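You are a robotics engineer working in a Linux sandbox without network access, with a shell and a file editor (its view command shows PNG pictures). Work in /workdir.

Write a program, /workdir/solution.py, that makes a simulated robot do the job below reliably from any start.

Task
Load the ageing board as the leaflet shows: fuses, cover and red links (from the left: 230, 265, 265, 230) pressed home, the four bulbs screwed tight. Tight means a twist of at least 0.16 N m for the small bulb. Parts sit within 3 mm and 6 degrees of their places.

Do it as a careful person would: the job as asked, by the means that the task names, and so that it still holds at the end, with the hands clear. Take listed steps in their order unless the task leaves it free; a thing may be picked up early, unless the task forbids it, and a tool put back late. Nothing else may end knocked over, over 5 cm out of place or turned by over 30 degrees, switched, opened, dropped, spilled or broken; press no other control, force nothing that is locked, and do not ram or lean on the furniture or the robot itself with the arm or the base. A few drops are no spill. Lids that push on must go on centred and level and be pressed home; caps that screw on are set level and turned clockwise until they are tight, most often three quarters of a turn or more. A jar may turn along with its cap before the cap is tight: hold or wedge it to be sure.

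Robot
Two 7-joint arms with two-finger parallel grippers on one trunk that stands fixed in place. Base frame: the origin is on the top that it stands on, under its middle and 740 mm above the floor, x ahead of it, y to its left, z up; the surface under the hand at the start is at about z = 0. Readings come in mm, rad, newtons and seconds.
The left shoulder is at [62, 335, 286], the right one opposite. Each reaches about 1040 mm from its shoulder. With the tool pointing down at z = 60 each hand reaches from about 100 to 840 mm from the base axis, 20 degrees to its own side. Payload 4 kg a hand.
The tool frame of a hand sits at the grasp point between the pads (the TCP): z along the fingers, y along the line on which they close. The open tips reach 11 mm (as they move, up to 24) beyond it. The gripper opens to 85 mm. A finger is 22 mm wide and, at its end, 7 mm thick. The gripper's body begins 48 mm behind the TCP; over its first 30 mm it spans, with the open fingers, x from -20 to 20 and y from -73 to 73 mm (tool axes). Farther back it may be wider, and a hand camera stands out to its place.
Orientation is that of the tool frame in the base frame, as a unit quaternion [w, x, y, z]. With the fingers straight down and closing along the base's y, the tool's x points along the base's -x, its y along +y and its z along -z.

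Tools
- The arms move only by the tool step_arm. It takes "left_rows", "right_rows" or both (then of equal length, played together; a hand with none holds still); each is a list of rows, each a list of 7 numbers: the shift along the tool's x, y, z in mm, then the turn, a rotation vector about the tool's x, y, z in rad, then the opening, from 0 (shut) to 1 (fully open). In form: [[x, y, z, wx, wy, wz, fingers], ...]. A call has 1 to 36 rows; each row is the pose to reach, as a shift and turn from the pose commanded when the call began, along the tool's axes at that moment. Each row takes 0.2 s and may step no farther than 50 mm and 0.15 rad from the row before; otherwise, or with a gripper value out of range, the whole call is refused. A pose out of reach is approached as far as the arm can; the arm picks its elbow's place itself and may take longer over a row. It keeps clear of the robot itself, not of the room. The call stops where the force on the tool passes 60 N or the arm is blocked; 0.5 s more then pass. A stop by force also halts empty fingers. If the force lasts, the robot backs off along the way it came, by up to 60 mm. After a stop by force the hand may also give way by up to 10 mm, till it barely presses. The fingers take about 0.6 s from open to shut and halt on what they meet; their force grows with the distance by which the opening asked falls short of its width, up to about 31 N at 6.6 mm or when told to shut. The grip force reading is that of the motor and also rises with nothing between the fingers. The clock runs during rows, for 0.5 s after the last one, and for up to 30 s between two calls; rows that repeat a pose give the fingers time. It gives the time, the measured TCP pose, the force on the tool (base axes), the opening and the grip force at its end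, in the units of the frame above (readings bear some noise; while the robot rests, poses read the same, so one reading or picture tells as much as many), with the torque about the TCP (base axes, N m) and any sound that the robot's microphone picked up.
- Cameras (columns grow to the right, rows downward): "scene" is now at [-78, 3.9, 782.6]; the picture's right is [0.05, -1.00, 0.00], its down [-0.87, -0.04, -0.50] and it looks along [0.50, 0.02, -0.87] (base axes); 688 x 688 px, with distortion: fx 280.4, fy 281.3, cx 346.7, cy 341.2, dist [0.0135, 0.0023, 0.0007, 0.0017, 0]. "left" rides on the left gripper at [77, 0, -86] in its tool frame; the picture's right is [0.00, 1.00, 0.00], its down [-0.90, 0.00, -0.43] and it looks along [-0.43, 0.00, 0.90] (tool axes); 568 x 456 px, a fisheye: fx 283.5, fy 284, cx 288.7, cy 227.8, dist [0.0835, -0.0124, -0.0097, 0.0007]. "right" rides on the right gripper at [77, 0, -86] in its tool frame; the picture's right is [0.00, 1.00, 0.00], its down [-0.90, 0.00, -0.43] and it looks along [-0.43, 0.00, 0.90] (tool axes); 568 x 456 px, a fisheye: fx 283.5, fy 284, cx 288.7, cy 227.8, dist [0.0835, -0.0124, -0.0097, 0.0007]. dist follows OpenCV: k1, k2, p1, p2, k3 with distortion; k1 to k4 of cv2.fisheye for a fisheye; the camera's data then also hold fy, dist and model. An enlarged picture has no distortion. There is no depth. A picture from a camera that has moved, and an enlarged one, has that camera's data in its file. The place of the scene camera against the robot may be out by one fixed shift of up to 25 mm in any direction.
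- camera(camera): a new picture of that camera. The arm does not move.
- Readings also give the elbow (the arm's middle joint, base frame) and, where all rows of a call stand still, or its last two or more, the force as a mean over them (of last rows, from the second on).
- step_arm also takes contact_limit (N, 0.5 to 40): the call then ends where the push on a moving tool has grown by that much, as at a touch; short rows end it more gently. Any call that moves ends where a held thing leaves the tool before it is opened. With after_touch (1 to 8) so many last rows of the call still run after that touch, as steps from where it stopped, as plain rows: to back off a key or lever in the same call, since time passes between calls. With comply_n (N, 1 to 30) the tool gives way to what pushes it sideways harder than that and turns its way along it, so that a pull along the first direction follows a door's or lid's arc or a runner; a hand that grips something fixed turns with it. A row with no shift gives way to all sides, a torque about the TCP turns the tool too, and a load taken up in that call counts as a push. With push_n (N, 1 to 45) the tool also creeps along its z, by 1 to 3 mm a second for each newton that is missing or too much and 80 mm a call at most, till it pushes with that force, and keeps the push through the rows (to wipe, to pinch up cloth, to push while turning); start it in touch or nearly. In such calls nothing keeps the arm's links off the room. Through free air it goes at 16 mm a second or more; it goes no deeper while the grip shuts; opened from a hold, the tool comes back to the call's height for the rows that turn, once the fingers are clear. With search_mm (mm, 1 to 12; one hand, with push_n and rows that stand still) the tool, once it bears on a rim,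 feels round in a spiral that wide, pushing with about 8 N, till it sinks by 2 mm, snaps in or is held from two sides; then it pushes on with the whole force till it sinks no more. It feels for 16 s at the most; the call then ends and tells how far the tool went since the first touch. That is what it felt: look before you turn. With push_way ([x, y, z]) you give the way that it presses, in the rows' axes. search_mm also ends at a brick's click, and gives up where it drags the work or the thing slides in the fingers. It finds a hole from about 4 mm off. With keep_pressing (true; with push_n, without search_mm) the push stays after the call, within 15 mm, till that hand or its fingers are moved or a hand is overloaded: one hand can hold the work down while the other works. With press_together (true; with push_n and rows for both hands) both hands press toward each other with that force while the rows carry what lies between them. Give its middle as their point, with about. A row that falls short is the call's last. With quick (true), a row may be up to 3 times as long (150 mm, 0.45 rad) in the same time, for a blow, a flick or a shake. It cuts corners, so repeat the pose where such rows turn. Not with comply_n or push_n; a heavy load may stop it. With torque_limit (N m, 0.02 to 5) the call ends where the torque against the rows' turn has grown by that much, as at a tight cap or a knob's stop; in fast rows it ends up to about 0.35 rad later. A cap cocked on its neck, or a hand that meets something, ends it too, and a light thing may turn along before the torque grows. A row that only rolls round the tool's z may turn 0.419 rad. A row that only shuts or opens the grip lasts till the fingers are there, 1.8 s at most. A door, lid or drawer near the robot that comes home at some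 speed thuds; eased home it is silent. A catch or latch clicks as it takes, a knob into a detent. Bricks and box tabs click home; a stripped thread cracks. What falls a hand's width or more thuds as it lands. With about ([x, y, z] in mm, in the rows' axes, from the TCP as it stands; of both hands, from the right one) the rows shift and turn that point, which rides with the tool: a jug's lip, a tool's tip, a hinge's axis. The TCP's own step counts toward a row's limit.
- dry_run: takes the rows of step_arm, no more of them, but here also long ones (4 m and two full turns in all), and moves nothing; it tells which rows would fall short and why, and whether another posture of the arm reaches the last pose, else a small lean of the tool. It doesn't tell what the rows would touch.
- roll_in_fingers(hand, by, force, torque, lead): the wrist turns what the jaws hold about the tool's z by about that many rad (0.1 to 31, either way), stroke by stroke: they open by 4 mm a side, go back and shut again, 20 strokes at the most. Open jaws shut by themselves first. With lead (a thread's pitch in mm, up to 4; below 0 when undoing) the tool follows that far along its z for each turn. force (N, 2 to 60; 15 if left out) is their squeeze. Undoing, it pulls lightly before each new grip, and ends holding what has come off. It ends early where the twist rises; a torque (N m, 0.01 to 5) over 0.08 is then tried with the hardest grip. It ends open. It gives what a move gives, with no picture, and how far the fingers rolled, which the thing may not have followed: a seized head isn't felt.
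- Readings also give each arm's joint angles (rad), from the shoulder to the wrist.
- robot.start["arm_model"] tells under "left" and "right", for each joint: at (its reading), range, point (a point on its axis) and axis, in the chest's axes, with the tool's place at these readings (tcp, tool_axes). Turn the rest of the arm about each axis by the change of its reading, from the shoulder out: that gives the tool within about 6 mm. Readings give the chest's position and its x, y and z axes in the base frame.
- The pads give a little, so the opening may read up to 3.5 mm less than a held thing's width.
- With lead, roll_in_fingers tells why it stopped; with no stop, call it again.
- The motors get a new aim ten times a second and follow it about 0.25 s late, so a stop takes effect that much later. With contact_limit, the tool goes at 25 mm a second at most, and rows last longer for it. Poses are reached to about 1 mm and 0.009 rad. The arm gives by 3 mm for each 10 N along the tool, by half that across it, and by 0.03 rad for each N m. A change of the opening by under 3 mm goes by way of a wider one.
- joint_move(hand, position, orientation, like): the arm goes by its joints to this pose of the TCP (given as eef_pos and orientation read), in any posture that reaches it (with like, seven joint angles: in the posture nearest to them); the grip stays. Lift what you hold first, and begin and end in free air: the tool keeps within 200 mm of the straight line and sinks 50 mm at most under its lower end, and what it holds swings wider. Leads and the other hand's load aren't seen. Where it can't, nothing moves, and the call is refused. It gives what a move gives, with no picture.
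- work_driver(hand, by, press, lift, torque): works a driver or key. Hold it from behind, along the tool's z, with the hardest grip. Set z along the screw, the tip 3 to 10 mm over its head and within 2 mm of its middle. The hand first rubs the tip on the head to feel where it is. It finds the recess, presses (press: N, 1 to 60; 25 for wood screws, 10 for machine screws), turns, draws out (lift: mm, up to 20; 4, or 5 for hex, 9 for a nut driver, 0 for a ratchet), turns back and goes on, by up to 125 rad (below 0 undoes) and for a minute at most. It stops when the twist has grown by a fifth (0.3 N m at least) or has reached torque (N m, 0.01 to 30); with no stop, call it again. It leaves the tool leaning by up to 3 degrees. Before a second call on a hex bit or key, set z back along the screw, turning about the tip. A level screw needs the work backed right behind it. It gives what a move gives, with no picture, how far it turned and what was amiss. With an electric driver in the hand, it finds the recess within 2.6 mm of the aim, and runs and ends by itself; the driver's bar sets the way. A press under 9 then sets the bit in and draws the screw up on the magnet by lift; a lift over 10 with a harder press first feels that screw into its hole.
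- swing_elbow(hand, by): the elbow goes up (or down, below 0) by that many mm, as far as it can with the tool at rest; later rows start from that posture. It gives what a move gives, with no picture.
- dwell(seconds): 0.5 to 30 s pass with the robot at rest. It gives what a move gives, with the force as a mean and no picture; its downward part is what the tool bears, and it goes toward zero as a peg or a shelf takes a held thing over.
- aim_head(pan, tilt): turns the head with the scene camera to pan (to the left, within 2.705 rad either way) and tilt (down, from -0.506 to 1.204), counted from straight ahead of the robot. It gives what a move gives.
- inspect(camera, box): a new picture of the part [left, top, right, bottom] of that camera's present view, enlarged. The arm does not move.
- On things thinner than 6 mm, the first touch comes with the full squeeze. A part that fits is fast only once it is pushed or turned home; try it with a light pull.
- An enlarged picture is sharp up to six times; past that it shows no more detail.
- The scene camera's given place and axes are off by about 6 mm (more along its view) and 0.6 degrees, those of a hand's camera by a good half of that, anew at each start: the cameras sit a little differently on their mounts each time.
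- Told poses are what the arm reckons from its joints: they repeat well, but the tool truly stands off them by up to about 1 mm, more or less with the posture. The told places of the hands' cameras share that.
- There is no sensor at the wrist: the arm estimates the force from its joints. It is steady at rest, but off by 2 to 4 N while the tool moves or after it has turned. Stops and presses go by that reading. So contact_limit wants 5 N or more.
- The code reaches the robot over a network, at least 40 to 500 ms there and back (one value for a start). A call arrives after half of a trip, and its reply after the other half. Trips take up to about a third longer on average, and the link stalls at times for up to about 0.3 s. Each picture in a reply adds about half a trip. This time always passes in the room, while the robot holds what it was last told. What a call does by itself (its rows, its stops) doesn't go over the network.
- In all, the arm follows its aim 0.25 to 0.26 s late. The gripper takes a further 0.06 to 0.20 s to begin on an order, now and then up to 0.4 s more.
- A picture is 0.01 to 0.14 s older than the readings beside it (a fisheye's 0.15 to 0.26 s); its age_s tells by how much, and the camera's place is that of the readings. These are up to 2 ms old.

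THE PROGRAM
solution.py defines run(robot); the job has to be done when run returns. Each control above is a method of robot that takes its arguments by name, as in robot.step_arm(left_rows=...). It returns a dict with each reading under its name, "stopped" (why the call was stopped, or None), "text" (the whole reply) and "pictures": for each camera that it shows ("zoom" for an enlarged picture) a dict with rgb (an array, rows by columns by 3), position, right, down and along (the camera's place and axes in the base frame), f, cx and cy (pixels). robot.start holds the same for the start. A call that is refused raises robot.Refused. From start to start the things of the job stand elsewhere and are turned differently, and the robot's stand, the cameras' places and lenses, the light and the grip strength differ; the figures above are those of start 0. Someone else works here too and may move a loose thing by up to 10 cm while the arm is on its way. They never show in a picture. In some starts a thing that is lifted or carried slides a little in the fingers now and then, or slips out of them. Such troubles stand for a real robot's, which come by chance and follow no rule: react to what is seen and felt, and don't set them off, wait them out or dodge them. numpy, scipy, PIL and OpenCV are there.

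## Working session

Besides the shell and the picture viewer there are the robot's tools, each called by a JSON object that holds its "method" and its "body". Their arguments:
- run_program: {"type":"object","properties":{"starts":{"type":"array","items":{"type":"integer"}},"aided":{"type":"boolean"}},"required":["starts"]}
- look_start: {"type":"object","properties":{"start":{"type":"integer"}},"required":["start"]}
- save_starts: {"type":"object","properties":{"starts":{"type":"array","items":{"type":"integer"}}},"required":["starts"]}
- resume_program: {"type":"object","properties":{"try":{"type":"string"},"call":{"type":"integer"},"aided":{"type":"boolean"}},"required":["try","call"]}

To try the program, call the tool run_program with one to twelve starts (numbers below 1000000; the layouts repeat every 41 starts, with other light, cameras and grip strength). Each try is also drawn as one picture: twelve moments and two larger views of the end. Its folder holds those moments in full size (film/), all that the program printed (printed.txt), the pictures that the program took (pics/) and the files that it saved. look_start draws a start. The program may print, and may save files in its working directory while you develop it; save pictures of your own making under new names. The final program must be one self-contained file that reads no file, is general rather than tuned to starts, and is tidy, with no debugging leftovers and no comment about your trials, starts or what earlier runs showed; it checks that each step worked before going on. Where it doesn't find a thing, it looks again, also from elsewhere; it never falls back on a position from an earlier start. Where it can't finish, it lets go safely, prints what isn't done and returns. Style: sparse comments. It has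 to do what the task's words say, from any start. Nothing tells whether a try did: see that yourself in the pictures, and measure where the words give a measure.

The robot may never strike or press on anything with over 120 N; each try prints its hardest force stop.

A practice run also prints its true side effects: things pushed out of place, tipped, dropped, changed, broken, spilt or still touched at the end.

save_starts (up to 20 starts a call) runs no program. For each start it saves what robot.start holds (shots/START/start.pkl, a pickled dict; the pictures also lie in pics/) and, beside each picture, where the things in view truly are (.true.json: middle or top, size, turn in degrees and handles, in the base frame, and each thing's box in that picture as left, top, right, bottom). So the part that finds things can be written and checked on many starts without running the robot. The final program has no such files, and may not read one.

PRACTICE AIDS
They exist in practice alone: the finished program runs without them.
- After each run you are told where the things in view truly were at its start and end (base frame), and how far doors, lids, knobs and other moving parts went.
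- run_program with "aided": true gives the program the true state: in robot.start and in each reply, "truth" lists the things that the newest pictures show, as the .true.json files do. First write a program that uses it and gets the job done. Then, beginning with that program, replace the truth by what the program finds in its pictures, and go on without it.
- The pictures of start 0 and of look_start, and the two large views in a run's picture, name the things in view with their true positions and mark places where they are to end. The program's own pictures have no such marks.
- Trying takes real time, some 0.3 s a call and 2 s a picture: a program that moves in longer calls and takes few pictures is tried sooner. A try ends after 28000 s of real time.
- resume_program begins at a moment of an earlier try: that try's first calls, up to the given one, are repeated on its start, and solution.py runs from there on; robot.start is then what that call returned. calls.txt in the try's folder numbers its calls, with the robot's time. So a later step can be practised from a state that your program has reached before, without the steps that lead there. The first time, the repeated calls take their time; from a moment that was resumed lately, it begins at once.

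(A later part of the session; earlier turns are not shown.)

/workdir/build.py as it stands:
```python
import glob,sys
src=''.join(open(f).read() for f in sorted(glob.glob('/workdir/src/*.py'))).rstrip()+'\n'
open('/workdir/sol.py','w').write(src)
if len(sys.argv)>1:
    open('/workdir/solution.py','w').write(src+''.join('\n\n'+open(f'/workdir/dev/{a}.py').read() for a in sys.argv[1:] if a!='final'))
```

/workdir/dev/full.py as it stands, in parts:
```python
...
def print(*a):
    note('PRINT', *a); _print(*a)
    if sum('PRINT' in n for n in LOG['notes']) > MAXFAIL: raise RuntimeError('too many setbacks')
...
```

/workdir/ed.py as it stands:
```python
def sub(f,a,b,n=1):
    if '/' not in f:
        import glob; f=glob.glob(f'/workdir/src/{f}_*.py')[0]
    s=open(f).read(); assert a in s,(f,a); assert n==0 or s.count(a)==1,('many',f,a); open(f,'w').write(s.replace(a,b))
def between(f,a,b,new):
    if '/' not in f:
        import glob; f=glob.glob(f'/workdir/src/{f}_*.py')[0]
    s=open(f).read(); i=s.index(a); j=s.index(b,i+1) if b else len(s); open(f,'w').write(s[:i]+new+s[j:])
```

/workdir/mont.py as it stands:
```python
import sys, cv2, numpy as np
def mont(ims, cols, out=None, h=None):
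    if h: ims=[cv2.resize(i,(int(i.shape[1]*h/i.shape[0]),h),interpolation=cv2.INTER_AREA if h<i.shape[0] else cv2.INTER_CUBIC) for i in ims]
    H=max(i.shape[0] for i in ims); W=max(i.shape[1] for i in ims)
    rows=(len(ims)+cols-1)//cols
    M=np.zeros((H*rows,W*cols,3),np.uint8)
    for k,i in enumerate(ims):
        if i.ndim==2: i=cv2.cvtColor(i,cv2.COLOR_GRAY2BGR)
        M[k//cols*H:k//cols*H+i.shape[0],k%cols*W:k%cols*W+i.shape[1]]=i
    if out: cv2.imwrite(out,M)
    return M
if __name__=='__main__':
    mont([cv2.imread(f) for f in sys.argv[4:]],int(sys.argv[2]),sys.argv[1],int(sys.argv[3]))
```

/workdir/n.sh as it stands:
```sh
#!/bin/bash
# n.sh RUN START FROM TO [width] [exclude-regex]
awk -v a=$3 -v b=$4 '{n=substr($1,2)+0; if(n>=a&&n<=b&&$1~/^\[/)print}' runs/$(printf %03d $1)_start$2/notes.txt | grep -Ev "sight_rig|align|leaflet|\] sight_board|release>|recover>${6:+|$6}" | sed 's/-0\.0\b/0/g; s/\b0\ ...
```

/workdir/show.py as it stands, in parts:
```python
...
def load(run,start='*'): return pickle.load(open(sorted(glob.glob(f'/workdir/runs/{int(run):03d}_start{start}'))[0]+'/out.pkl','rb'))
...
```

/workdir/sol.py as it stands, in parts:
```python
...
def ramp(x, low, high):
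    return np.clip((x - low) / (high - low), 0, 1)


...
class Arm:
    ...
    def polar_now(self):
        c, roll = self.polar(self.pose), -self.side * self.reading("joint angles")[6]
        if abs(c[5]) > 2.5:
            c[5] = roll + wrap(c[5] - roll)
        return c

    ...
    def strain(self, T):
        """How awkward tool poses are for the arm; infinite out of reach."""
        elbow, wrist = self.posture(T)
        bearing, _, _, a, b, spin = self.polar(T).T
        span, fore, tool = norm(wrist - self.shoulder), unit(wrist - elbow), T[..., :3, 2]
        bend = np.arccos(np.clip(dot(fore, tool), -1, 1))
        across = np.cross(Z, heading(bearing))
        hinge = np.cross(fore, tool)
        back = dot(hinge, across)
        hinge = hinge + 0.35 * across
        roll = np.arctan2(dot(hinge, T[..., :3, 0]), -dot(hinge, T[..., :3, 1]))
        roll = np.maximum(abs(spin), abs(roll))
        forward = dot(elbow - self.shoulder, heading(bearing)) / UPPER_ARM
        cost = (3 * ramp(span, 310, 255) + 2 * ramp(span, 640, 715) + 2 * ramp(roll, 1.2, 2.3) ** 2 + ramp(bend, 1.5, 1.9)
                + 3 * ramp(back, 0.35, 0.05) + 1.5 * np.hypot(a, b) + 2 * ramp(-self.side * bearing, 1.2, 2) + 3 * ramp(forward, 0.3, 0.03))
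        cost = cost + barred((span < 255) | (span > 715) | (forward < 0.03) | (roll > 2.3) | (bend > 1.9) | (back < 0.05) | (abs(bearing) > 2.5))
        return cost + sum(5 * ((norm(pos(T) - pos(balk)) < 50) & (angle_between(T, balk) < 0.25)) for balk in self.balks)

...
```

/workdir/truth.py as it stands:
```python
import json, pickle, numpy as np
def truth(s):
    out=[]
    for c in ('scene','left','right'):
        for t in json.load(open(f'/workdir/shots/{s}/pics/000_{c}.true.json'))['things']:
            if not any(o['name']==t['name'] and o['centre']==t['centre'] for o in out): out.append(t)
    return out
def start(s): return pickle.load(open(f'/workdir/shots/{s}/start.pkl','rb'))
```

```bash
cd /workdir && cat > e_tmp.py <<'EOF'
from ed import *
sub('f','2 * ramp(roll, 1.2, 2.3) ** 2','4 * ramp(roll, 1.2, 2.6) ** 2.5')
sub('f','(roll > 2.3)','(roll > 2.6)')
sub('f','if abs(c[5]) > 2.5:','if abs(c[5]) > 2:')
EOF
python3 e_tmp.py; python3 build.py log full; cd dev; time K=l python3 t7.py 19 29 31 16 24 34; cd ..
```

```text
19 [295, 70]: l[285, -137] Sl30:1/1=12 Dl30:55/35=8;  t22 
29 [295, -30]: l[172, -369] Sl30:17/13=17 Dl30:50/40=8;  t18 
31 [295, -30]: l[308, -226] Sl30:0/0=12 Hr30:45/45=8 Dl13:0/0=0;  t19 
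16 [295, 170]: l[291, -163] Sl30:1/0=11 Hr30:40/50=8 Dr13:0/0=0;  t18 
24 [245, 220]: l[233, -151] Sl30:1/0=10 Dr30:45/45=9; l[363, 156] Hr30:0/0=5 Dl30:35/35=2;  t14 [2, 0, 0, 0]
34 [245, -80]: l[22, -237] Sl13:46/44=16 Dl13:55/35=6;  t18 
real	1m37.939s
user	3m11.266s
sys	0m0.897s
```

{"method": "run_program", "body": {"starts": [3,31,16,28,34,29,26,9,14,19,24,7]}}

```text
start 3: the program ran to its end; ended at 1429 s after 441 calls; force stops 0; side effects: none; picture: runs/016_start3/film.png
truly, at the start (base frame, mm): cartridge fuse middle [362.0, -209.0, 5.0], turned -168.0 degrees; cartridge fuse middle [318.0, -392.0, 8.0], turned -121.0 degrees; cartridge fuse middle [501.0, -278.0, 5.0], turned -2.0 degrees; cartridge fuse middle [526.0, -393.0, 5.0], turned 115.0 degrees; red link plug middle [457.0, -213.0, 19.0], turned 117.0 degrees; red link plug middle [129.0, -223.0, 19.0], turned -3.0 degrees; red link plug middle [420.0, -120.0, 7.0], turned 55.0 degrees; red link plug middle [179.0, -164.0, 19.0], turned 0.0 degrees; small bulb middle [248.0, 290.0, 49.0], turned -90.0 degrees; small bulb middle [190.0, 85.0, 43.0], turned -22.0 degrees; small bulb middle [339.0, 251.0, 49.0], turned -96.0 degrees; small bulb middle [298.0, 169.0, 23.0], turned 96.0 degrees; clear fuse cover middle [413.0, 354.0, 20.0], turned 0.0 degrees; ageing leaflet middle [607.0, -24.0, 133.0], turned -94.0 degrees
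truly, at the end (base frame, mm): cartridge fuse middle [295.0, 91.0, 46.0], turned 90.0 degrees; cartridge fuse middle [295.0, -69.0, 46.0], turned -90.0 degrees; cartridge fuse middle [295.0, -149.0, 46.0], turned -90.0 degrees; cartridge fuse middle [295.0, 11.0, 46.0], turned 90.0 degrees; red link plug middle [237.0, -79.0, 52.0], turned 90.0 degrees; red link plug middle [237.0, 1.0, 52.0], turned -90.0 degrees; red link plug middle [237.0, 100.0, 52.0], turned 90.0 degrees; red link plug middle [237.0, -140.0, 53.0], turned -90.0 degrees; small bulb middle [357.0, 90.0, 81.0], turned 80.0 degrees; small bulb middle [357.0, -70.0, 81.0], turned 129.0 degrees; small bulb middle [357.0, 10.0, 81.0], turned 28.0 degrees; small bulb middle [357.0, -150.0, 81.0], turned -79.0 degrees; clear fuse cover middle [295.0, -30.0, 52.0], turned -90.0 degrees
fuse: it is not where it was
link: no hand can get at it
the board is loaded

start 31: the program ran to its end; ended at 1227 s after 426 calls; force stops 0; side effects: none; picture: runs/016_start31/film.png
truly, at the start (base frame, mm): cartridge fuse middle [358.0, -305.0, 11.0], turned -64.0 degrees; cartridge fuse middle [243.0, -426.0, 5.0], turned -8.0 degrees; cartridge fuse middle [448.0, -228.0, 5.0], turned -140.0 degrees; cartridge fuse middle [401.0, -436.0, 5.0], turned 121.0 degrees; red link plug middle [149.0, -60.0, 19.0], turned 4.0 degrees; red link plug middle [456.0, -175.0, 19.0], turned 135.0 degrees; red link plug middle [180.0, -171.0, 19.0], turned -59.0 degrees; red link plug middle [305.0, -221.0, 11.0], turned -148.0 degrees; small bulb middle [248.0, 290.0, 49.0], turned -90.0 degrees; small bulb middle [101.0, 100.0, 43.0], turned 70.0 degrees; small bulb middle [332.0, 290.0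, 49.0], turned 10.0 degrees; small bulb middle [292.0, 160.0, 40.0], turned -76.0 degrees; clear fuse cover middle [417.0, 390.0, 20.0], turned -3.0 degrees; ageing leaflet middle [596.0, -56.0, 133.0], turned -92.0 degrees
truly, at the end (base frame, mm): cartridge fuse middle [295.0, 91.0, 46.0], turned 90.0 degrees; cartridge fuse middle [295.0, -149.0, 46.0], turned 90.0 degrees; cartridge fuse middle [295.0, -69.0, 46.0], turned -90.0 degrees; cartridge fuse middle [295.0, 11.0, 46.0], turned 90.0 degrees; red link plug middle [237.0, -79.0, 52.0], turned -90.0 degrees; red link plug middle [237.0, 99.0, 52.0], turned -90.0 degrees; red link plug middle [237.0, 0.0, 52.0], turned 90.0 degrees; red link plug middle [237.0, -141.0, 52.0], turned 90.0 degrees; small bulb middle [357.0, -70.0, 81.0], turned 73.0 degrees; small bulb middle [357.0, 10.0, 81.0], turned 173.0 degrees; small bulb middle [357.0, 90.0, 81.0], turned 148.0 degrees; small bulb middle [357.0, -150.0, 81.0], turned -151.0 degrees; clear fuse cover middle [295.0, -30.0, 52.0], turned -90.0 degrees
truly, parts that move: brown carton right bottom flap turns from 90 (shut) to 0 (open) degrees: -0 at the start, -0 to -0 on the way, -0 at the end; brown carton back bottom flap turns from 90 (shut) to 0 (open) degrees: 0 at the start, 0 to 0 on the way, 0 at the end
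could not look at [146. -91.   9.]: there is no clear way
could not look at [381. 392.   9.]: the arm fell short
the board is loaded

start 16: the program ran to its end; ended at 1325 s after 458 calls; force stops 1, the hardest at 75 N; side effects: none; picture: runs/016_start16/film.png
truly, at the start (base frame, mm): cartridge fuse middle [414.0, -16.0, 5.0], turned -22.0 degrees; cartridge fuse middle [326.0, -98.0, 17.0], turned 80.0 degrees; cartridge fuse middle [457.0, 47.0, 5.0], turned -171.0 degrees; cartridge fuse middle [474.0, -100.0, 5.0], turned 113.0 degrees; red link plug middle [125.0, -21.0, 19.0], turned 81.0 degrees; red link plug middle [315.0, -256.0, 19.0], turned -168.0 degrees; red link plug middle [298.0, -165.0, 16.0], turned 76.0 degrees; red link plug middle [111.0, 125.0, 19.0], turned 155.0 degrees; small bulb middle [100.0, 464.0, 20.0], turned -130.0 degrees; small bulb middle [171.0, 373.0, 21.0], turned -93.0 degrees; small bulb middle [293.0, 490.0, 49.0], turned -135.0 degrees; small bulb middle [332.0, 410.0, 49.0], turned 60.0 degrees; clear fuse cover middle [240.0, 596.0, 20.0], turned 175.0 degrees; ageing leaflet middle [610.0, 164.0, 133.0], turned -90.0 degrees
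truly, at the end (base frame, mm): cartridge fuse middle [295.0, 129.0, 46.0], turned -90.0 degrees; cartridge fuse middle [295.0, 210.0, 46.0], turned 90.0 degrees; cartridge fuse middle [295.0, 290.0, 46.0], turned 90.0 degrees; cartridge fuse middle [295.0, 49.0, 46.0], turned 90.0 degrees; red link plug middle [237.0, 300.0, 52.0], turned 90.0 degrees; red link plug middle [237.0, 59.0, 52.0], turned -90.0 degrees; red link plug middle [237.0, 201.0, 52.0], turned -90.0 degrees; red link plug middle [237.0, 120.0, 52.0], turned 90.0 degrees; small bulb middle [357.0, 290.0, 81.0], turned 156.0 degrees; small bulb middle [357.0, 130.0, 81.0], turned -26.0 degrees; small bulb middle [357.0, 210.0, 81.0], turned -8.0 degrees; small bulb middle [357.0, 50.0, 81.0], turned 167.0 degrees; clear fuse cover middle [295.0, 170.0, 52.0], turned 90.0 degrees
fuse: the grip is not right
bulb: it is not where it was
bulb: there is no clear way
bulb: there is no clear way
bulb: there is no clear way
bulb: there is no clear way
bulb: there is no clear way
bulb: there is no clear way
bulb: there is no clear way
the board is loaded

start 28: the program ran to its end; ended at 1315 s after 433 calls; force stops 0; side effects: none; picture: runs/016_start28/film.png
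truly, at the start (base frame, mm): cartridge fuse middle [250.0, -127.0, 5.0], turned -150.0 degrees; cartridge fuse middle [264.0, -274.0, 11.0], turned 128.0 degrees; cartridge fuse middle [317.0, -176.0, 11.0], turned -2.0 degrees; cartridge fuse middle [388.0, -227.0, 11.0], turned 138.0 degrees; red link plug middle [191.0, -100.0, 19.0], turned 86.0 degrees; red link plug middle [233.0, -182.0, 26.0], turned -145.0 degrees; red link plug middle [43.0, -217.0, 19.0], turned 166.0 degrees; red link plug middle [93.0, -4.0, 19.0], turned 120.0 degrees; small bulb middle [211.0, 408.0, 43.0], turned 101.0 degrees; small bulb middle [248.0, 310.0, 49.0], turned -40.0 degrees; small bulb middle [311.0, 477.0, 23.0], turned -10.0 degrees; small bulb middle [342.0, 342.0, 49.0], turned 54.0 degrees; clear fuse cover middle [497.0, 514.0, 20.0], turned -1.0 degrees; ageing leaflet middle [600.0, -21.0, 133.0], turned -98.0 degrees
truly, at the end (base frame, mm): cartridge fuse middle [295.0, -51.0, 46.0], turned -90.0 degrees; cartridge fuse middle [295.0, 109.0, 46.0], turned -90.0 degrees; cartridge fuse middle [295.0, 29.0, 46.0], turned 90.0 degrees; cartridge fuse middle [295.0, 191.0, 46.0], turned 90.0 degrees; red link plug middle [237.0, 199.0, 52.0], turned 90.0 degrees; red link plug middle [237.0, 101.0, 52.0], turned 90.0 degrees; red link plug middle [237.0, 21.0, 52.0], turned 90.0 degrees; red link plug middle [237.0, -40.0, 52.0], turned 90.0 degrees; small bulb middle [357.0, 110.0, 81.0], turned 166.0 degrees; small bulb middle [357.0, -50.0, 81.0], turned 84.0 degrees; small bulb middle [357.0, 190.0, 81.0], turned 24.0 degrees; small bulb middle [357.0, 30.0, 81.0], turned 161.0 degrees; clear fuse cover middle [295.0, 70.0, 52.0], turned -90.0 degrees
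the board is loaded

start 34: the program ran to its end; ended at 1452 s after 431 calls; force stops 0; side effects: none; picture: runs/016_start34/film.png
truly, at the start (base frame, mm): cartridge fuse middle [310.0, -267.0, 5.0], turned 43.0 degrees; cartridge fuse middle [311.0, -477.0, 5.0], turned 20.0 degrees; cartridge fuse middle [393.0, -343.0, 5.0], turned -47.0 degrees; cartridge fuse middle [388.0, -398.0, 5.0], turned 120.0 degrees; red link plug middle [359.0, -222.0, 19.0], turned 115.0 degrees; red link plug middle [22.0, -237.0, 19.0], turned 179.0 degrees; red link plug middle [335.0, -365.0, 25.0], turned -91.0 degrees; red link plug middle [143.0, -482.0, 19.0], turned -8.0 degrees; small bulb middle [198.0, 240.0, 49.0], turned -90.0 degrees; small bulb middle [59.0, 217.0, 43.0], turned -177.0 degrees; small bulb middle [385.0, 255.0, 43.0], turned -180.0 degrees; small bulb middle [251.0, 136.0, 30.0], turned 120.0 degrees; clear fuse cover middle [312.0, 345.0, 20.0], turned 4.0 degrees; ageing leaflet middle [561.0, -157.0, 133.0], turned -89.0 degrees
truly, at the end (base frame, mm): cartridge fuse middle [245.0, -41.0, 46.0], turned 90.0 degrees; cartridge fuse middle [245.0, -199.0, 46.0], turned 90.0 degrees; cartridge fuse middle [245.0, 41.0, 46.0], turned -90.0 degrees; cartridge fuse middle [245.0, -119.0, 46.0], turned 90.0 degrees; red link plug middle [187.0, -50.0, 52.0], turned 90.0 degrees; red link plug middle [187.0, 49.0, 52.0], turned 90.0 degrees; red link plug middle [187.0, -129.0, 52.0], turned 90.0 degrees; red link plug middle [187.0, -190.0, 52.0], turned 90.0 degrees; small bulb middle [307.0, -40.0, 81.0], turned 21.0 degrees; small bulb middle [307.0, -200.0, 81.0], turned -27.0 degrees; small bulb middle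 [307.0, -120.0, 81.0], turned -174.0 degrees; small bulb middle [307.0, 40.0, 81.0], turned -58.0 degrees; clear fuse cover middle [245.0, -80.0, 52.0], turned -90.0 degrees
truly, parts that move: brown carton right wall turns from 90 (shut) to 0 (open) degrees: 2 at the start, 2 to 2 on the way, 2 at the end; brown carton back wall turns from 90 (shut) to 0 (open) degrees: 178 at the start, 178 to 178 on the way, 178 at the end
bulb: the fingers met something
bulb: it is not where it was
the board is loaded

start 29: the program ran to its end; ended at 1439 s after 451 calls; force stops 0; side effects: none; picture: runs/016_start29/film.png
truly, at the start (base frame, mm): cartridge fuse middle [261.0, -286.0, 11.0], turned -91.0 degrees; cartridge fuse middle [256.0, -348.0, 11.0], turned -106.0 degrees; cartridge fuse middle [470.0, -154.0, 5.0], turned 82.0 degrees; cartridge fuse middle [439.0, -355.0, 5.0], turned -40.0 degrees; red link plug middle [140.0, -15.0, 19.0], turned 96.0 degrees; red link plug middle [173.0, -376.0, 15.0], turned 1.0 degrees; red link plug middle [135.0, -94.0, 19.0], turned -72.0 degrees; red link plug middle [162.0, -216.0, 19.0], turned -160.0 degrees; small bulb middle [248.0, 290.0, 49.0], turned -90.0 degrees; small bulb middle [129.0, 145.0, 43.0], turned -117.0 degrees; small bulb middle [447.0, 280.0, 43.0], turned -104.0 degrees; small bulb middle [290.0, 195.0, 49.0], turned 134.0 degrees; clear fuse cover middle [280.0, 383.0, 20.0], turned -6.0 degrees; ageing leaflet middle [612.0, -38.0, 133.0], turned -85.0 degrees
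truly, at the end (base frame, mm): cartridge fuse middle [295.0, -71.0, 46.0], turned -90.0 degrees; cartridge fuse middle [295.0, 90.0, 46.0], turned -90.0 degrees; cartridge fuse middle [295.0, -149.0, 46.0], turned 90.0 degrees; cartridge fuse middle [295.0, 11.0, 46.0], turned -90.0 degrees; red link plug middle [237.0, -141.0, 52.0], turned 90.0 degrees; red link plug middle [237.0, 99.0, 52.0], turned -90.0 degrees; red link plug middle [237.0, -79.0, 52.0], turned -90.0 degrees; red link plug middle [237.0, 1.0, 52.0], turned 90.0 degrees; small bulb middle [357.0, -150.0, 81.0], turned 6.0 degrees; small bulb middle [357.0, 90.0, 81.0], turned 48.0 degrees; small bulb middle [357.0, 10.0, 81.0], turned -39.0 degrees; small bulb middle [357.0, -70.0, 81.0], turned -172.0 degrees; clear fuse cover middle [295.0, -30.0, 52.0], turned -90.0 degrees
truly, parts that move: brown carton right wall turns from 90 (shut) to 0 (open) degrees: 2 at the start, 2 to 2 on the way, 2 at the end; brown carton back bottom flap turns from 90 (shut) to 0 (open) degrees: 0 at the start, 0 to 0 on the way, 0 at the end
fuse: the grip is not right
fuse: it is not where it was
the board is loaded

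start 26: the program ran to its end; ended at 1524 s after 488 calls; force stops 0; side effects: none; picture: runs/016_start26/film.png
truly, at the start (base frame, mm): cartridge fuse middle [212.0, -306.0, 11.0], turned 85.0 degrees; cartridge fuse middle [262.0, -331.0, 11.0], turned -98.0 degrees; cartridge fuse middle [327.0, -282.0, 5.0], turned -168.0 degrees; cartridge fuse middle [452.0, -361.0, 5.0], turned 41.0 degrees; red link plug middle [109.0, -31.0, 19.0], turned 108.0 degrees; red link plug middle [256.0, -510.0, 19.0], turned 144.0 degrees; red link plug middle [389.0, -292.0, 19.0], turned -71.0 degrees; red link plug middle [347.0, -330.0, 12.0], turned 167.0 degrees; small bulb middle [44.0, 177.0, 43.0], turned -30.0 degrees; small bulb middle [80.0, 66.0, 43.0], turned 47.0 degrees; small bulb middle [239.0, 240.0, 49.0], turned 107.0 degrees; small bulb middle [208.0, 119.0, 20.0], turned 92.0 degrees; clear fuse cover middle [288.0, 325.0, 20.0], turned 0.0 degrees; ageing leaflet middle [516.0, -29.0, 133.0], turned -99.0 degrees; yellow lead middle [295.0, -681.0, 3.0]; yellow plug middle [315.0, -786.0, 7.0], turned -1.0 degrees
truly, at the end (base frame, mm): cartridge fuse middle [245.0, -40.0, 46.0], turned 90.0 degrees; cartridge fuse middle [245.0, 41.0, 46.0], turned -90.0 degrees; cartridge fuse middle [245.0, -120.0, 46.0], turned -90.0 degrees; cartridge fuse middle [245.0, -199.0, 46.0], turned 90.0 degrees; red link plug middle [187.0, 49.0, 52.0], turned 90.0 degrees; red link plug middle [187.0, -191.0, 52.0], turned -90.0 degrees; red link plug middle [187.0, -49.0, 52.0], turned 90.0 degrees; red link plug middle [187.0, -129.0, 52.0], turned -90.0 degrees; small bulb middle [307.0, 40.0, 81.0], turned 9.0 degrees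; small bulb middle [307.0, -40.0, 81.0], turned 176.0 degrees; small bulb middle [307.0, -120.0, 81.0], turned -111.0 degrees; small bulb middle [307.0, -200.0, 81.0], turned -145.0 degrees; clear fuse cover middle [245.0, -80.0, 52.0], turned 90.0 degrees
truly, parts that move: brown carton right wall turns from 90 (shut) to 0 (open) degrees: 2 at the start, 2 to 2 on the way, 2 at the end; brown carton back wall turns from 90 (shut) to 0 (open) degrees: 178 at the start, 178 to 178 on the way, 178 at the end
bulb: it is not where it was
the board is loaded

start 9: the program ran to its end; ended at 1347 s after 388 calls; force stops 0; side effects: none; picture: runs/016_start9/film.png
truly, at the start (base frame, mm): cartridge fuse middle [347.0, -330.0, 11.0], turned 100.0 degrees; cartridge fuse middle [194.0, -435.0, 5.0], turned 151.0 degrees; cartridge fuse middle [418.0, -226.0, 5.0], turned -149.0 degrees; cartridge fuse middle [435.0, -382.0, 5.0], turned 121.0 degrees; red link plug middle [160.0, -66.0, 19.0], turned -118.0 degrees; red link plug middle [466.0, -387.0, 19.0], turned -165.0 degrees; red link plug middle [432.0, -135.0, 19.0], turned 122.0 degrees; red link plug middle [441.0, -323.0, 19.0], turned -15.0 degrees; small bulb middle [248.0, 240.0, 49.0], turned -90.0 degrees; small bulb middle [115.0, 157.0, 43.0], turned -110.0 degrees; small bulb middle [332.0, 240.0, 49.0], turned 10.0 degrees; small bulb middle [332.0, 160.0, 49.0], turned 60.0 degrees; clear fuse cover middle [332.0, 398.0, 20.0], turned -139.0 degrees; ageing leaflet middle [584.0, -80.0, 133.0], turned -90.0 degrees
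truly, at the end (base frame, mm): cartridge fuse middle [295.0, 41.0, 46.0], turned 90.0 degrees; cartridge fuse middle [295.0, -40.0, 46.0], turned -90.0 degrees; cartridge fuse middle [295.0, -121.0, 46.0], turned 90.0 degrees; cartridge fuse middle [295.0, -199.0, 46.0], turned -90.0 degrees; red link plug middle [237.0, -190.0, 52.0], turned -90.0 degrees; red link plug middle [237.0, 49.0, 52.0], turned -90.0 degrees; red link plug middle [237.0, -129.0, 52.0], turned -90.0 degrees; red link plug middle [237.0, -49.0, 52.0], turned 90.0 degrees; small bulb middle [357.0, -120.0, 81.0], turned 7.0 degrees; small bulb middle [357.0, -200.0, 81.0], turned 42.0 degrees; small bulb middle [357.0, 40.0, 81.0], turned 107.0 degrees; small bulb middle [357.0, -40.0, 81.0], turned 159.0 degrees; clear fuse cover middle [295.0, -80.0, 52.0], turned 90.0 degrees
truly, parts that move: brown carton right bottom flap turns from 90 (shut) to 0 (open) degrees: -0 at the start, -0 to -0 on the way, -0 at the end; brown carton right wall turns from 90 (shut) to 0 (open) degrees: 2 at the start, 2 to 2 on the way, 2 at the end; brown carton right top flap turns from 90 (shut) to 0 (open) degrees: -0 at the start, -0 to -0 on the way, -0 at the end; brown carton back bottom flap turns from 90 (shut) to 0 (open) degrees: 0 at the start, 0 to 0 on the way, 0 at the end
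fuse: the grip is not right
the board is loaded

start 14: the program ran to its end; ended at 1117 s after 419 calls; force stops 0; side effects: none; picture: runs/016_start14/film.png
truly, at the start (base frame, mm): cartridge fuse middle [250.0, 351.0, 11.0], turned -7.0 degrees; cartridge fuse middle [433.0, 277.0, 5.0], turned 143.0 degrees; cartridge fuse middle [385.0, 328.0, 11.0], turned 26.0 degrees; cartridge fuse middle [322.0, 301.0, 11.0], turned -175.0 degrees; red link plug middle [126.0, 458.0, 19.0], turned -6.0 degrees; red link plug middle [204.0, 197.0, 7.0], turned 10.0 degrees; red link plug middle [226.0, 159.0, 19.0], turned -42.0 degrees; red link plug middle [530.0, 322.0, 19.0], turned -117.0 degrees; small bulb middle [93.0, 866.0, 43.0], turned 21.0 degrees; small bulb middle [95.0, 729.0, 43.0], turned -22.0 degrees; small bulb middle [263.0, 845.0, 49.0], turned 87.0 degrees; small bulb middle [362.0, 767.0, 22.0], turned 92.0 degrees; clear fuse cover middle [459.0, 934.0, 20.0], turned -1.0 degrees; ageing leaflet middle [624.0, 590.0, 133.0], turned -91.0 degrees; yellow lead middle [345.0, -31.0, 3.0]; yellow plug middle [365.0, -136.0, 7.0], turned -2.0 degrees
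truly, at the end (base frame, mm): cartridge fuse middle [295.0, 610.0, 46.0], turned 90.0 degrees; cartridge fuse middle [295.0, 530.0, 46.0], turned 90.0 degrees; cartridge fuse middle [295.0, 451.0, 46.0], turned 90.0 degrees; cartridge fuse middle [295.0, 691.0, 46.0], turned -90.0 degrees; red link plug middle [237.0, 460.0, 52.0], turned -90.0 degrees; red link plug middle [237.0, 601.0, 52.0], turned 90.0 degrees; red link plug middle [237.0, 521.0, 52.0], turned 90.0 degrees; red link plug middle [237.0, 700.0, 52.0], turned -90.0 degrees; small bulb middle [357.0, 530.0, 81.0], turned 59.0 degrees; small bulb middle [357.0, 610.0, 81.0], turned 131.0 degrees; small bulb middle [357.0, 450.0, 81.0], turned -95.0 degrees; small bulb middle [357.0, 690.0, 81.0], turned -8.0 degrees; clear fuse cover middle [295.0, 570.0, 52.0], turned 90.0 degrees
the board is loaded

start 19: the program ran to its end; ended at 1220 s after 407 calls; force stops 0; side effects: none; picture: runs/016_start19/film.png
truly, at the start (base frame, mm): cartridge fuse middle [351.0, -113.0, 5.0], turned -156.0 degrees; cartridge fuse middle [299.0, -280.0, 11.0], turned 92.0 degrees; cartridge fuse middle [495.0, -189.0, 5.0], turned 163.0 degrees; cartridge fuse middle [463.0, -245.0, 5.0], turned -46.0 degrees; red link plug middle [287.0, -131.0, 9.0], turned 170.0 degrees; red link plug middle [405.0, -120.0, 19.0], turned 80.0 degrees; red link plug middle [244.0, -348.0, 19.0], turned -102.0 degrees; red link plug middle [177.0, 42.0, 19.0], turned 173.0 degrees; small bulb middle [135.0, 443.0, 43.0], turned -110.0 degrees; small bulb middle [248.0, 310.0, 49.0], turned -40.0 degrees; small bulb middle [332.0, 429.0, 43.0], turned -95.0 degrees; small bulb middle [332.0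, 310.0, 49.0], turned 60.0 degrees; clear fuse cover middle [426.0, 529.0, 20.0], turned -78.0 degrees; ageing leaflet middle [549.0, 71.0, 133.0], turned -91.0 degrees; yellow lead middle [345.0, -531.0, 3.0]
truly, at the end (base frame, mm): cartridge fuse middle [295.0, 191.0, 46.0], turned 90.0 degrees; cartridge fuse middle [295.0, -49.0, 46.0], turned -90.0 degrees; cartridge fuse middle [295.0, 111.0, 46.0], turned -90.0 degrees; cartridge fuse middle [295.0, 31.0, 46.0], turned -90.0 degrees; red link plug middle [237.0, 199.0, 52.0], turned 90.0 degrees; red link plug middle [237.0, 21.0, 52.0], turned 90.0 degrees; red link plug middle [237.0, -40.0, 52.0], turned -90.0 degrees; red link plug middle [237.0, 100.0, 52.0], turned 90.0 degrees; small bulb middle [357.0, -50.0, 81.0], turned 28.0 degrees; small bulb middle [357.0, 190.0, 81.0], turned 130.0 degrees; small bulb middle [357.0, 110.0, 81.0], turned 1.0 degrees; small bulb middle [357.0, 30.0, 81.0], turned -169.0 degrees; clear fuse cover middle [295.0, 70.0, 52.0], turned 90.0 degrees
the board is loaded

start 24: the program ran to its end; ended at 1343 s after 434 calls; force stops 0; side effects: none; picture: runs/016_start24/film.png
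truly, at the start (base frame, mm): cartridge fuse middle [237.0, 16.0, 10.0], turned -124.0 degrees; cartridge fuse middle [256.0, -63.0, 11.0], turned 110.0 degrees; cartridge fuse middle [321.0, 7.0, 13.0], turned 99.0 degrees; cartridge fuse middle [396.0, -66.0, 5.0], turned 111.0 degrees; red link plug middle [70.0, 131.0, 19.0], turned 142.0 degrees; red link plug middle [389.0, 31.0, 19.0], turned 143.0 degrees; red link plug middle [363.0, 156.0, 19.0], turned -85.0 degrees; red link plug middle [237.0, -145.0, 15.0], turned 150.0 degrees; small bulb middle [74.0, 548.0, 43.0], turned -66.0 degrees; small bulb middle [219.0, 511.0, 49.0], turned -85.0 degrees; small bulb middle [251.0, 586.0, 23.0], turned -105.0 degrees; small bulb middle [285.0, 409.0, 43.0], turned -71.0 degrees; clear fuse cover middle [366.0, 647.0, 20.0], turned -7.0 degrees; ageing leaflet middle [527.0, 111.0, 133.0], turned -89.0 degrees
truly, at the end (base frame, mm): cartridge fuse middle [245.0, 99.0, 46.0], turned -90.0 degrees; cartridge fuse middle [245.0, 261.0, 46.0], turned 90.0 degrees; cartridge fuse middle [245.0, 339.0, 46.0], turned 90.0 degrees; cartridge fuse middle [245.0, 180.0, 46.0], turned 90.0 degrees; red link plug middle [187.0, 251.0, 52.0], turned 90.0 degrees; red link plug middle [187.0, 170.0, 52.0], turned -90.0 degrees; red link plug middle [187.0, 349.0, 52.0], turned -90.0 degrees; red link plug middle [187.0, 110.0, 52.0], turned -90.0 degrees; small bulb middle [307.0, 260.0, 81.0], turned 38.0 degrees; small bulb middle [307.0, 100.0, 81.0], turned 77.0 degrees; small bulb middle [307.0, 340.0, 81.0], turned -159.0 degrees; small bulb middle [307.0, 180.0, 81.0], turned 71.0 degrees; clear fuse cover middle [245.0, 220.0, 52.0], turned -90.0 degrees
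the board is loaded

start 7: the program ran to its end; ended at 1466 s after 443 calls; force stops 0; side effects: none; picture: runs/016_start7/film.png
truly, at the start (base frame, mm): cartridge fuse middle [265.0, -68.0, 11.0], turned -94.0 degrees; cartridge fuse middle [300.0, -116.0, 11.0], turned 89.0 degrees; cartridge fuse middle [293.0, -17.0, 11.0], turned 23.0 degrees; cartridge fuse middle [302.0, -183.0, 5.0], turned 40.0 degrees; red link plug middle [119.0, -62.0, 19.0], turned 124.0 degrees; red link plug middle [63.0, -71.0, 19.0], turned 105.0 degrees; red link plug middle [423.0, -129.0, 19.0], turned 180.0 degrees; red link plug middle [135.0, 76.0, 19.0], turned -33.0 degrees; small bulb middle [100.0, 482.0, 43.0], turned -11.0 degrees; small bulb middle [205.0, 412.0, 43.0], turned 97.0 degrees; small bulb middle [354.0, 486.0, 21.0], turned 114.0 degrees; small bulb middle [292.0, 412.0, 43.0], turned 19.0 degrees; clear fuse cover middle [235.0, 603.0, 20.0], turned 0.0 degrees; ageing leaflet middle [531.0, 113.0, 133.0], turned -90.0 degrees
truly, at the end (base frame, mm): cartridge fuse middle [245.0, 99.0, 46.0], turned -90.0 degrees; cartridge fuse middle [245.0, 181.0, 46.0], turned 90.0 degrees; cartridge fuse middle [245.0, 261.0, 46.0], turned -90.0 degrees; cartridge fuse middle [245.0, 340.0, 46.0], turned 90.0 degrees; red link plug middle [187.0, 251.0, 52.0], turned 90.0 degrees; red link plug middle [187.0, 350.0, 52.0], turned 90.0 degrees; red link plug middle [187.0, 171.0, 52.0], turned 90.0 degrees; red link plug middle [187.0, 109.0, 52.0], turned -90.0 degrees; small bulb middle [307.0, 100.0, 81.0], turned 99.0 degrees; small bulb middle [307.0, 260.0, 81.0], turned 141.0 degrees; small bulb middle [307.0, 340.0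, 81.0], turned 84.0 degrees; small bulb middle [307.0, 180.0, 81.0], turned 78.0 degrees; clear fuse cover middle [245.0, 220.0, 52.0], turned -90.0 degrees
the board is loaded
```

```bash
cd /workdir; mkdir -p keep && cp -r src keep/src_016; ls runs/016_start16; grep -n "PRINT\|TRAVEL" runs/016_start16/notes.txt | cut -c1-120; python3 - <<'EOF'
import pickle
L=pickle.load(open('runs/016_start16/out.pkl','rb'))
for i,c in enumerate(L['calls']):
    s=c['r'].get('stopped')
    if s and 'contact_limit' not in c['args'] and 'search_mm' not in c['args'] and c['name']=='step_arm': print(i+1,c['args'],s[:200])
    if c['r'].get('heard') not in (None,'snap'): print(i+1,c['r']['heard'])
EOF
```

```text
calls.txt
film
film.png
notes.txt
out.pkl
pics
printed.txt
solution.py
27:[42 v19] PRINT fuse: the grip is not right
247:[310 v80] PRINT bulb: it is not where it was
287:[367 v92] TRAVEL there is no clear way [-167.4, -718.3, 370.0, -89.6, 156.1, 0.0]
288:[367 v92] PRINT bulb: there is no clear way
294:[372 v94] TRAVEL there is no clear way [-167.4, -718.3, 370.0, -89.6, 156.1, 0.0]
295:[372 v94] PRINT bulb: there is no clear way
299:[373 v94] TRAVEL there is no clear way [-167.4, -718.3, 370.0, -89.6, 156.1, 0.0]
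300:[373 v94] PRINT bulb: there is no clear way
303:[374 v94] TRAVEL there is no clear way [-167.4, -718.3, 370.0, -89.6, 156.1, 0.0]
304:[374 v94] PRINT bulb: there is no clear way
307:[375 v94] TRAVEL there is no clear way [-167.4, -718.3, 370.0, -89.6, 156.1, 0.0]
308:[375 v94] PRINT bulb: there is no clear way
311:[376 v94] TRAVEL there is no clear way [-167.4, -718.3, 370.0, -89.6, 156.1, 0.0]
312:[376 v94] PRINT bulb: there is no clear way
315:[377 v94] TRAVEL there is no clear way [-167.4, -718.3, 370.0, -89.6, 156.1, 0.0]
316:[377 v94] PRINT bulb: there is no clear way
383:[458 v111] PRINT the board is loaded
392:    if sum('PRINT' in n for n in LOG['notes']) > MAXFAIL: raise RuntimeError('too many setbacks')
62 {'left_rows': (3, [-5.684341886080802e-14, 2.2737367544323206e-13, -36.00000000000003, 0.0, 0.0, 0.0, 0.2567409144196952])} stopped in row 3 (left hand): the force on the tool passed its limit at 75 N (the readings are from after the stop); the commanded pose is now the measured one
```

```bash
cd /workdir; ./n.sh 16 16 28 80 165 "fit sight_h|confirm"; python3 show.py 16:16 c 56 64 | cut -c1-140
```

```text
[28 v15] record link[109.7 123.2 26 0 0 57.4] 1.00; link[307.6 -209 6.5 -15.3 89 15.3] 0.94; link[122.6 -23.1 26 0 0 168.5] 1.00; cover[240.1 596.7 37 0 0 84.3] 1.00
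[28 v15] examine> fuse[331.4 -100.8 6 0 0 -22.3] 1.00
[33 v17] record link[303.9 -166.8 18.5 93.9 -19.6 141.4] 1.00S; fuse[325.8 -97.6 17.7 -2.3 -24.6 167.7] 0.80S; fuse[413.5 -16.5 5.1 0 0 -112.9] 0.80S
[35 v18] record link[304.1 -166.8 18.6 94 -20.1 141.9] 1.00S; fuse[326.2 -98.9 17.6 0 0 -4.1] 0.77S; fuse[413.7 -16.7 5.2 0 0 -112.8] 0.73S
[35 v18] plan_seating left cost 0.6 g0.2 w38 open 54 lean 0,0 to [295. 130. 57.]
[35 v18] pick> fuse[326.2 -98.9 17.6 0 0 -4.1] 0.77
[38 v19] fit approach [ 0.1 -0.1 0. ] 4.6 [0.83]
[40 v19] lower short 0.6 at [326. -98.6 38.1] F [-0.5 0.8 0.9]
[42 v19] PRINT fuse: the grip is not right
[43 v19] plan_seating left cost 0.5 g0.5 w10.3 open 26.3 lean 0,0 to [295. 130. 57.]
[43 v19] pick> fuse[413.7 -16.7 5.2 0 0 -112.8] 0.73
[46 v20] fit approach [ 0. -0. 0.] 0.3 [0.93]
[48 v20] lower short 0.9 at [414.2 -16.9 24.3] F [-0.7 -0.3 -0.6]
[52 v20] pick gap 9.9 fuse[413.7 -16.7 5.2 0 0 -112.5] 0.73 hold [0 0 19.4 -127.3 -127.3 0]
[54 v21] sight_hold [0 0 19.4 -127.3 -127.3 0] gap 9.9 mount [ 77.4 -0.13 -86.9 ]
[54 v21] fit sight_board [-0.2 0.4 -0.4] 0.1 [0.86]
[57 v21] lower short 3.2 at [295.1 130.1 75.2] F [0.5 0.1 6.3]
[62 v21] centre> 
[65 v22] fit sight_board [-0.3 -0. -0.4] 0.1 [0.94]
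[66 v22] lower short 0.4 at [295.7 129.9 72.9] F [-1.4 -1 0.3]
[69 v22] press_home> 
[72 v23] fit sight_board [-0.4 -0. -0. ] 0.1 [0.95]
[75 v23] lower short 0.9 at [293.8 130.6 81.1] F [-0.8 -1.1 0.1]
[76 v23] press (26,) at [295.5 129.4 74.2] F [-1.5 2.3 26.6] snap None
[78 v24] fit sight_board [-0.3 -0.1 -0.3] 0.1 [0.96]
[78 v24] fit sits [ 0.1 -0.7 -0. ] 0 [1.]
[78 v24] examine> fuse[474.4 -99.3 5.1 0 0 24.1] 0.86
56 l 168.0 3 {'contact_limit': 8} [294.9, 130.2, 75.2] q [0.7, 0.4, -0.0, 2.3, 0.0, 0.4, 0.8] ez 669 F [0, 0, 1] g 9.9 {'stopped': "stopped 
57 l 169.2 3 {'contact_limit': 11} [295.1, 130.1, 75.2] q [0.7, 0.4, -0.0, 2.3, 0.0, 0.5, 0.8] ez 668 F [0, 0, 6] g 9.9 
58 l 170.3 3  [295.0, 130.0, 74.7] q [0.7, 0.4, -0.0, 2.3, 0.0, 0.4, 0.8] ez 668 F [-1, 0, 8] g 9.9 
59 l 171.5 3  [295.0, 130.0, 74.7] q [0.7, 0.4, -0.0, 2.3, 0.0, 0.4, 0.8] ez 669 F [1, -1, 5] g 9.9 
60 l 172.6 3  [294.9, 130.3, 74.8] q [0.7, 0.4, -0.0, 2.3, 0.0, 0.4, 0.8] ez 669 F [1, -1, 5] g 9.9 
61 l 174.2 1  [294.5, 130.4, 73.2] q [0.7, 0.4, -0.0, 2.3, 0.0, 0.4, 0.8] ez 669 F [2, -2, -2] g 22.8 
62 l 175.3 3  [295.0, 130.1, 75.1] q [0.7, 0.4, -0.1, 2.3, 0.0, 0.4, 0.8] ez 669 F [-1, 1, -2] g 18.9 {'stopped': 'stopped in row 3 (left ha
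63 l 177.6 1  [294.2, 130.5, 74.1] q [0.7, 0.4, -0.1, 2.3, 0.0, 0.4, 0.8] ez 669 F [-1, 1, -1] g 54.3 {'stops so far': '1, the hardest at 75
64 l 181.3 16  [296.3, 130.2, 97.8] q [0.7, 0.6, 0.3, 1.9, -0.4, 1.1, -0.2] ez 632 F [0, 1, -2] g 54.3 {'stops so far': '1, the hardest at 7
```

```bash
cd /workdir; cat > ev.sh <<'EOF'
#!/bin/bash
# ev.sh RUN START PATTERN BEFORE AFTER [exclude] [nth]
n=$(grep "PRINT.*$3" runs/$(printf %03d $1)_start$2/notes.txt | sed -n "${7:-1}p" | sed 's/^\[\([0-9]*\).*/\1/'); echo "== $2 $3 at $n"; ./n.sh $1 $2 $((n-$4)) $((n+$5)) ${W:-150} "${6:-confirm}"
EOF
chmod +x ev.sh; ./ev.sh 16 29 "grip is" 12 0 "sits|sight|confirm|press"; ./ev.sh 16 29 "not where" 10 8 "sits|sight|confirm|press";  ./ev.sh 16 9 "grip is" 12 8 "sits|sight|confirm|press"; ./ev.sh 16 34 "met some" 8 22 "sits|sight|confirm|press"; ./ev.sh 16 3 "no hand" 22 12 "fit|confirm"
```

```text
== 29 grip is at 33
[21 v12] record link[168.2 -367.8 6.5 -7.6 -89.8 -7.6] 0.97; link[162.3 -215.8 26 0 0 110.3] 1.00; fuse[263.5 -280 6 0 0 176.3] 0.92
[21 v12] examine> fuse[263.5 -280 6 0 0 176.3] 0.92
[25 v14] record link[163.1 -216 26 0 0 109.8] 1.00S; link[166.9 -376.4 15 69.4 -69.1 -69.1] 0.95S; fuse[261.7 -285.4 11.2 0 0 178.3] 0.85S; fuse[257.3
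[25 v14] plan_seating False
[25 v14] plan_staging right cost 4.2 g2.9 w38 open 54 lean 22,3 to [ 505. -300. 5.]
[25 v14] pick> fuse[257.3 -346.9 11.1 0 0 -16] 0.87
[28 v15] fit approach [-0.9 -0.7 0. ] 1.2 [1.]
[31 v15] lower short 0.6 at [ 255.8 -347.3 33.7] F [0.6 0.2 -1]
[33 v15] PRINT fuse: the grip is not right
== 29 not where at 91
[81 v26] lower short 0.4 at [442.1 -56.4 24.5] F [-1.2 -1.2 0.5]
[83 v26] examine> fuse[445.3 -60 4.6 0 0.2 -45.4] 0.88
[88 v28] record fuse[470.5 -153.9 5.1 0 0 171.8] 0.98S; fuse[445.7 -60.2 5.2 0 0 119.8] 0.85S
[88 v28] plan_seating left cost 0.3 g0.2 w38 open 54 lean 0,0 to [295. 90. 57.]
[88 v28] pick> fuse[470.5 -153.9 5.1 0 0 171.8] 0.98
[91 v29] fit approach [ 3.9 -0.4 0. ] 2.1 [0.14]
[91 v29] PRINT fuse: it is not where it was
[92 v29] plan_seating left cost 0 g0 w38 open 54 lean 0,0 to [295. 90. 57.]
[92 v29] pick> fuse[445.7 -60.2 5.2 0 0 119.8] 0.85
[94 v30] fit approach [-0. 0.4 0. ] 0.2 [0.88]
[97 v30] lower short 0.3 at [446. -59.9 23.7] F [-0.6 -0.6 -1]
[99 v30] pick gap 38.1 fuse[445.7 -59.8 5.2 0 0 119.9] 0.85 hold [-0.4 0 18.8 0 -180 0]
== 9 grip is at 57
[47 v18] lower short 0.6 at [294.8 40.2 81.8] F [-2.6 0.2 1.8]
[50 v19] plan_seating False
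[50 v19] plan_staging right cost 5 g3.2 w38 open 54 lean 0,15 to [445. 190. 5.]
[50 v19] pick> fuse[417.7 -225.9 5.2 0 0 121.7] 0.73
[53 v20] fit approach [-0.4 -0.1 0. ] 0.5 [0.93]
[55 v20] lower short 0.6 at [ 421.3 -232.6 24.7] F [-0.7 -1.3 -1.7]
[57 v20] PRINT fuse: the grip is not right
[58 v20] examine> fuse[194.9 -433.7 5.1 0 0 -116.1] 0.85
[63 v22] record fuse[195 -435.2 5.2 0 0 62.3] 0.80S
[65 v23] record fuse[194.8 -435.3 5.2 0 0 -117.4] 0.75S
[65 v23] plan_seating left cost 2 g0.7 w38 open 54 lean 35,0 to [296. -40. 57.]
[65 v23] pick> fuse[194.8 -435.3 5.2 0 0 -117.4] 0.75
== 34 met some at 305
[299 v66] record bulb[237.5 145.4 41.5 -16.8 -54.6 -31.3] 0.92S; bulb[196.2 240.8 66.5 0 0 140.2] 0.93
[299 v66] plan_seating right cost 2.6 g0.5 w45 open 61 lean 13,60 to [ 308. -120. 108.]
[299 v66] pick> bulb[237.5 145.4 41.5 -16.8 -54.6 -31.3] 0.92
[302 v67] fit approach [ 2.7 -0.8 0. ] 0.3 [0.86]
[305 v67] lower short 5.3 at [243. 147.8 54.6] F [1.4 2 7.5]
[305 v67] PRINT bulb: the fingers met something
[306 v67] examine> bulb[240.2 144.6 41.5 -23.4 -51.5 -17.3] 0.92
[311 v69] record bulb[238.3 145.2 41.6 -16.8 -54.5 -31.4] 0.95S; bulb[196.9 240.7 66.9 0 0 146] 0.99S
[311 v69] plan_seating right cost 2.7 g0.6 w45 open 61 lean 4,60 to [308. 40. 108.]
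[311 v69] pick> bulb[238.3 145.2 41.6 -16.8 -54.5 -31.4] 0.95
[314 v70] fit approach [ 1.8 -1.7 0. ] 0.7 [0.84]
[317 v70] lower short 1 at [239.9 143.1 56.5] F [0.4 0.5 1.5]
[320 v70] pick gap 44.5 bulb[240.1 143.5 41.6 -16.4 -54.6 -30.7] 0.95 hold [-0.7 0 15.2 155.9 0 -90]
[324 v71] lower short 2.2 at [317.9 29.3 114.8] F [-0.1 -1.7 -1.8]
[326 v71] screw> 
== 3 no hand at 209
[187 v47] lower short 0.9 at [412.5 353.6 51.5] F [-1.7 0.3 1.5]
[189 v47] pick gap 10 cover[412.8 354.2 33 0 0 -90.3] 1.00 hold [0.2 0 18.7 -127.3 -127.3 0]
[191 v48] sight_hold [0.2 0 18.7 127.3 127.3 0] gap 10 mount [ 75.9 -0.17 -86.8 ]
[193 v48] lower short 0.8 at [294.9 -29.6 83.8] F [0.3 -0.1 -2.6]
[194 v48] press (22,) at [295.1 -29.4 83.1] F [-2.7 1.5 6.4] None None
[196 v48] press_home> 
[201 v49] lower short 0.8 at [295.9 -30. 102.1] F [-2.3 -1.1 0.8]
[202 v49] press (26,) at [295.7 -29.9 96.1] F [-4.5 5.1 25] None None
[204 v50] plan_seating False
[204 v50] plan_seating False
[204 v50] plan_staging False
[204 v50] examine> link[407.7 -112 17.7 22.4 96.1 124.7] 0.83
[209 v52] record link[457.3 -213.5 26 0 0 26.9] 1.00S; link[414.2 -116.5 6.5 -28.1 -86.8 -28.1] 0.88S
[209 v52] plan_seating False
[209 v52] plan_seating False
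[209 v52] plan_staging False
[209 v52] PRINT link: no hand can get at it
[210 v52] plan_seating left cost 0.5 g0 w13 open 29 lean 10,10 to [237. -80. 59.]
[210 v52] pick> link[457.3 -213.5 26 0 0 26.9] 1.00
[216 v53] lower short 0.5 at [ 456. -210.2 40.6] F [-3.9 0.6 0.8]
[218 v53] pick gap 12.9 link[457.6 -212.8 26 0 0 27.1] 1.00 hold [0.3 0 14.8 -122 122 -10.7]
[220 v54] sight_hold [0.2 0 14.8 -122.1 122.1 -10.7] gap 12.9 mount [ 75.9 -0.31 -86.8 ]
```

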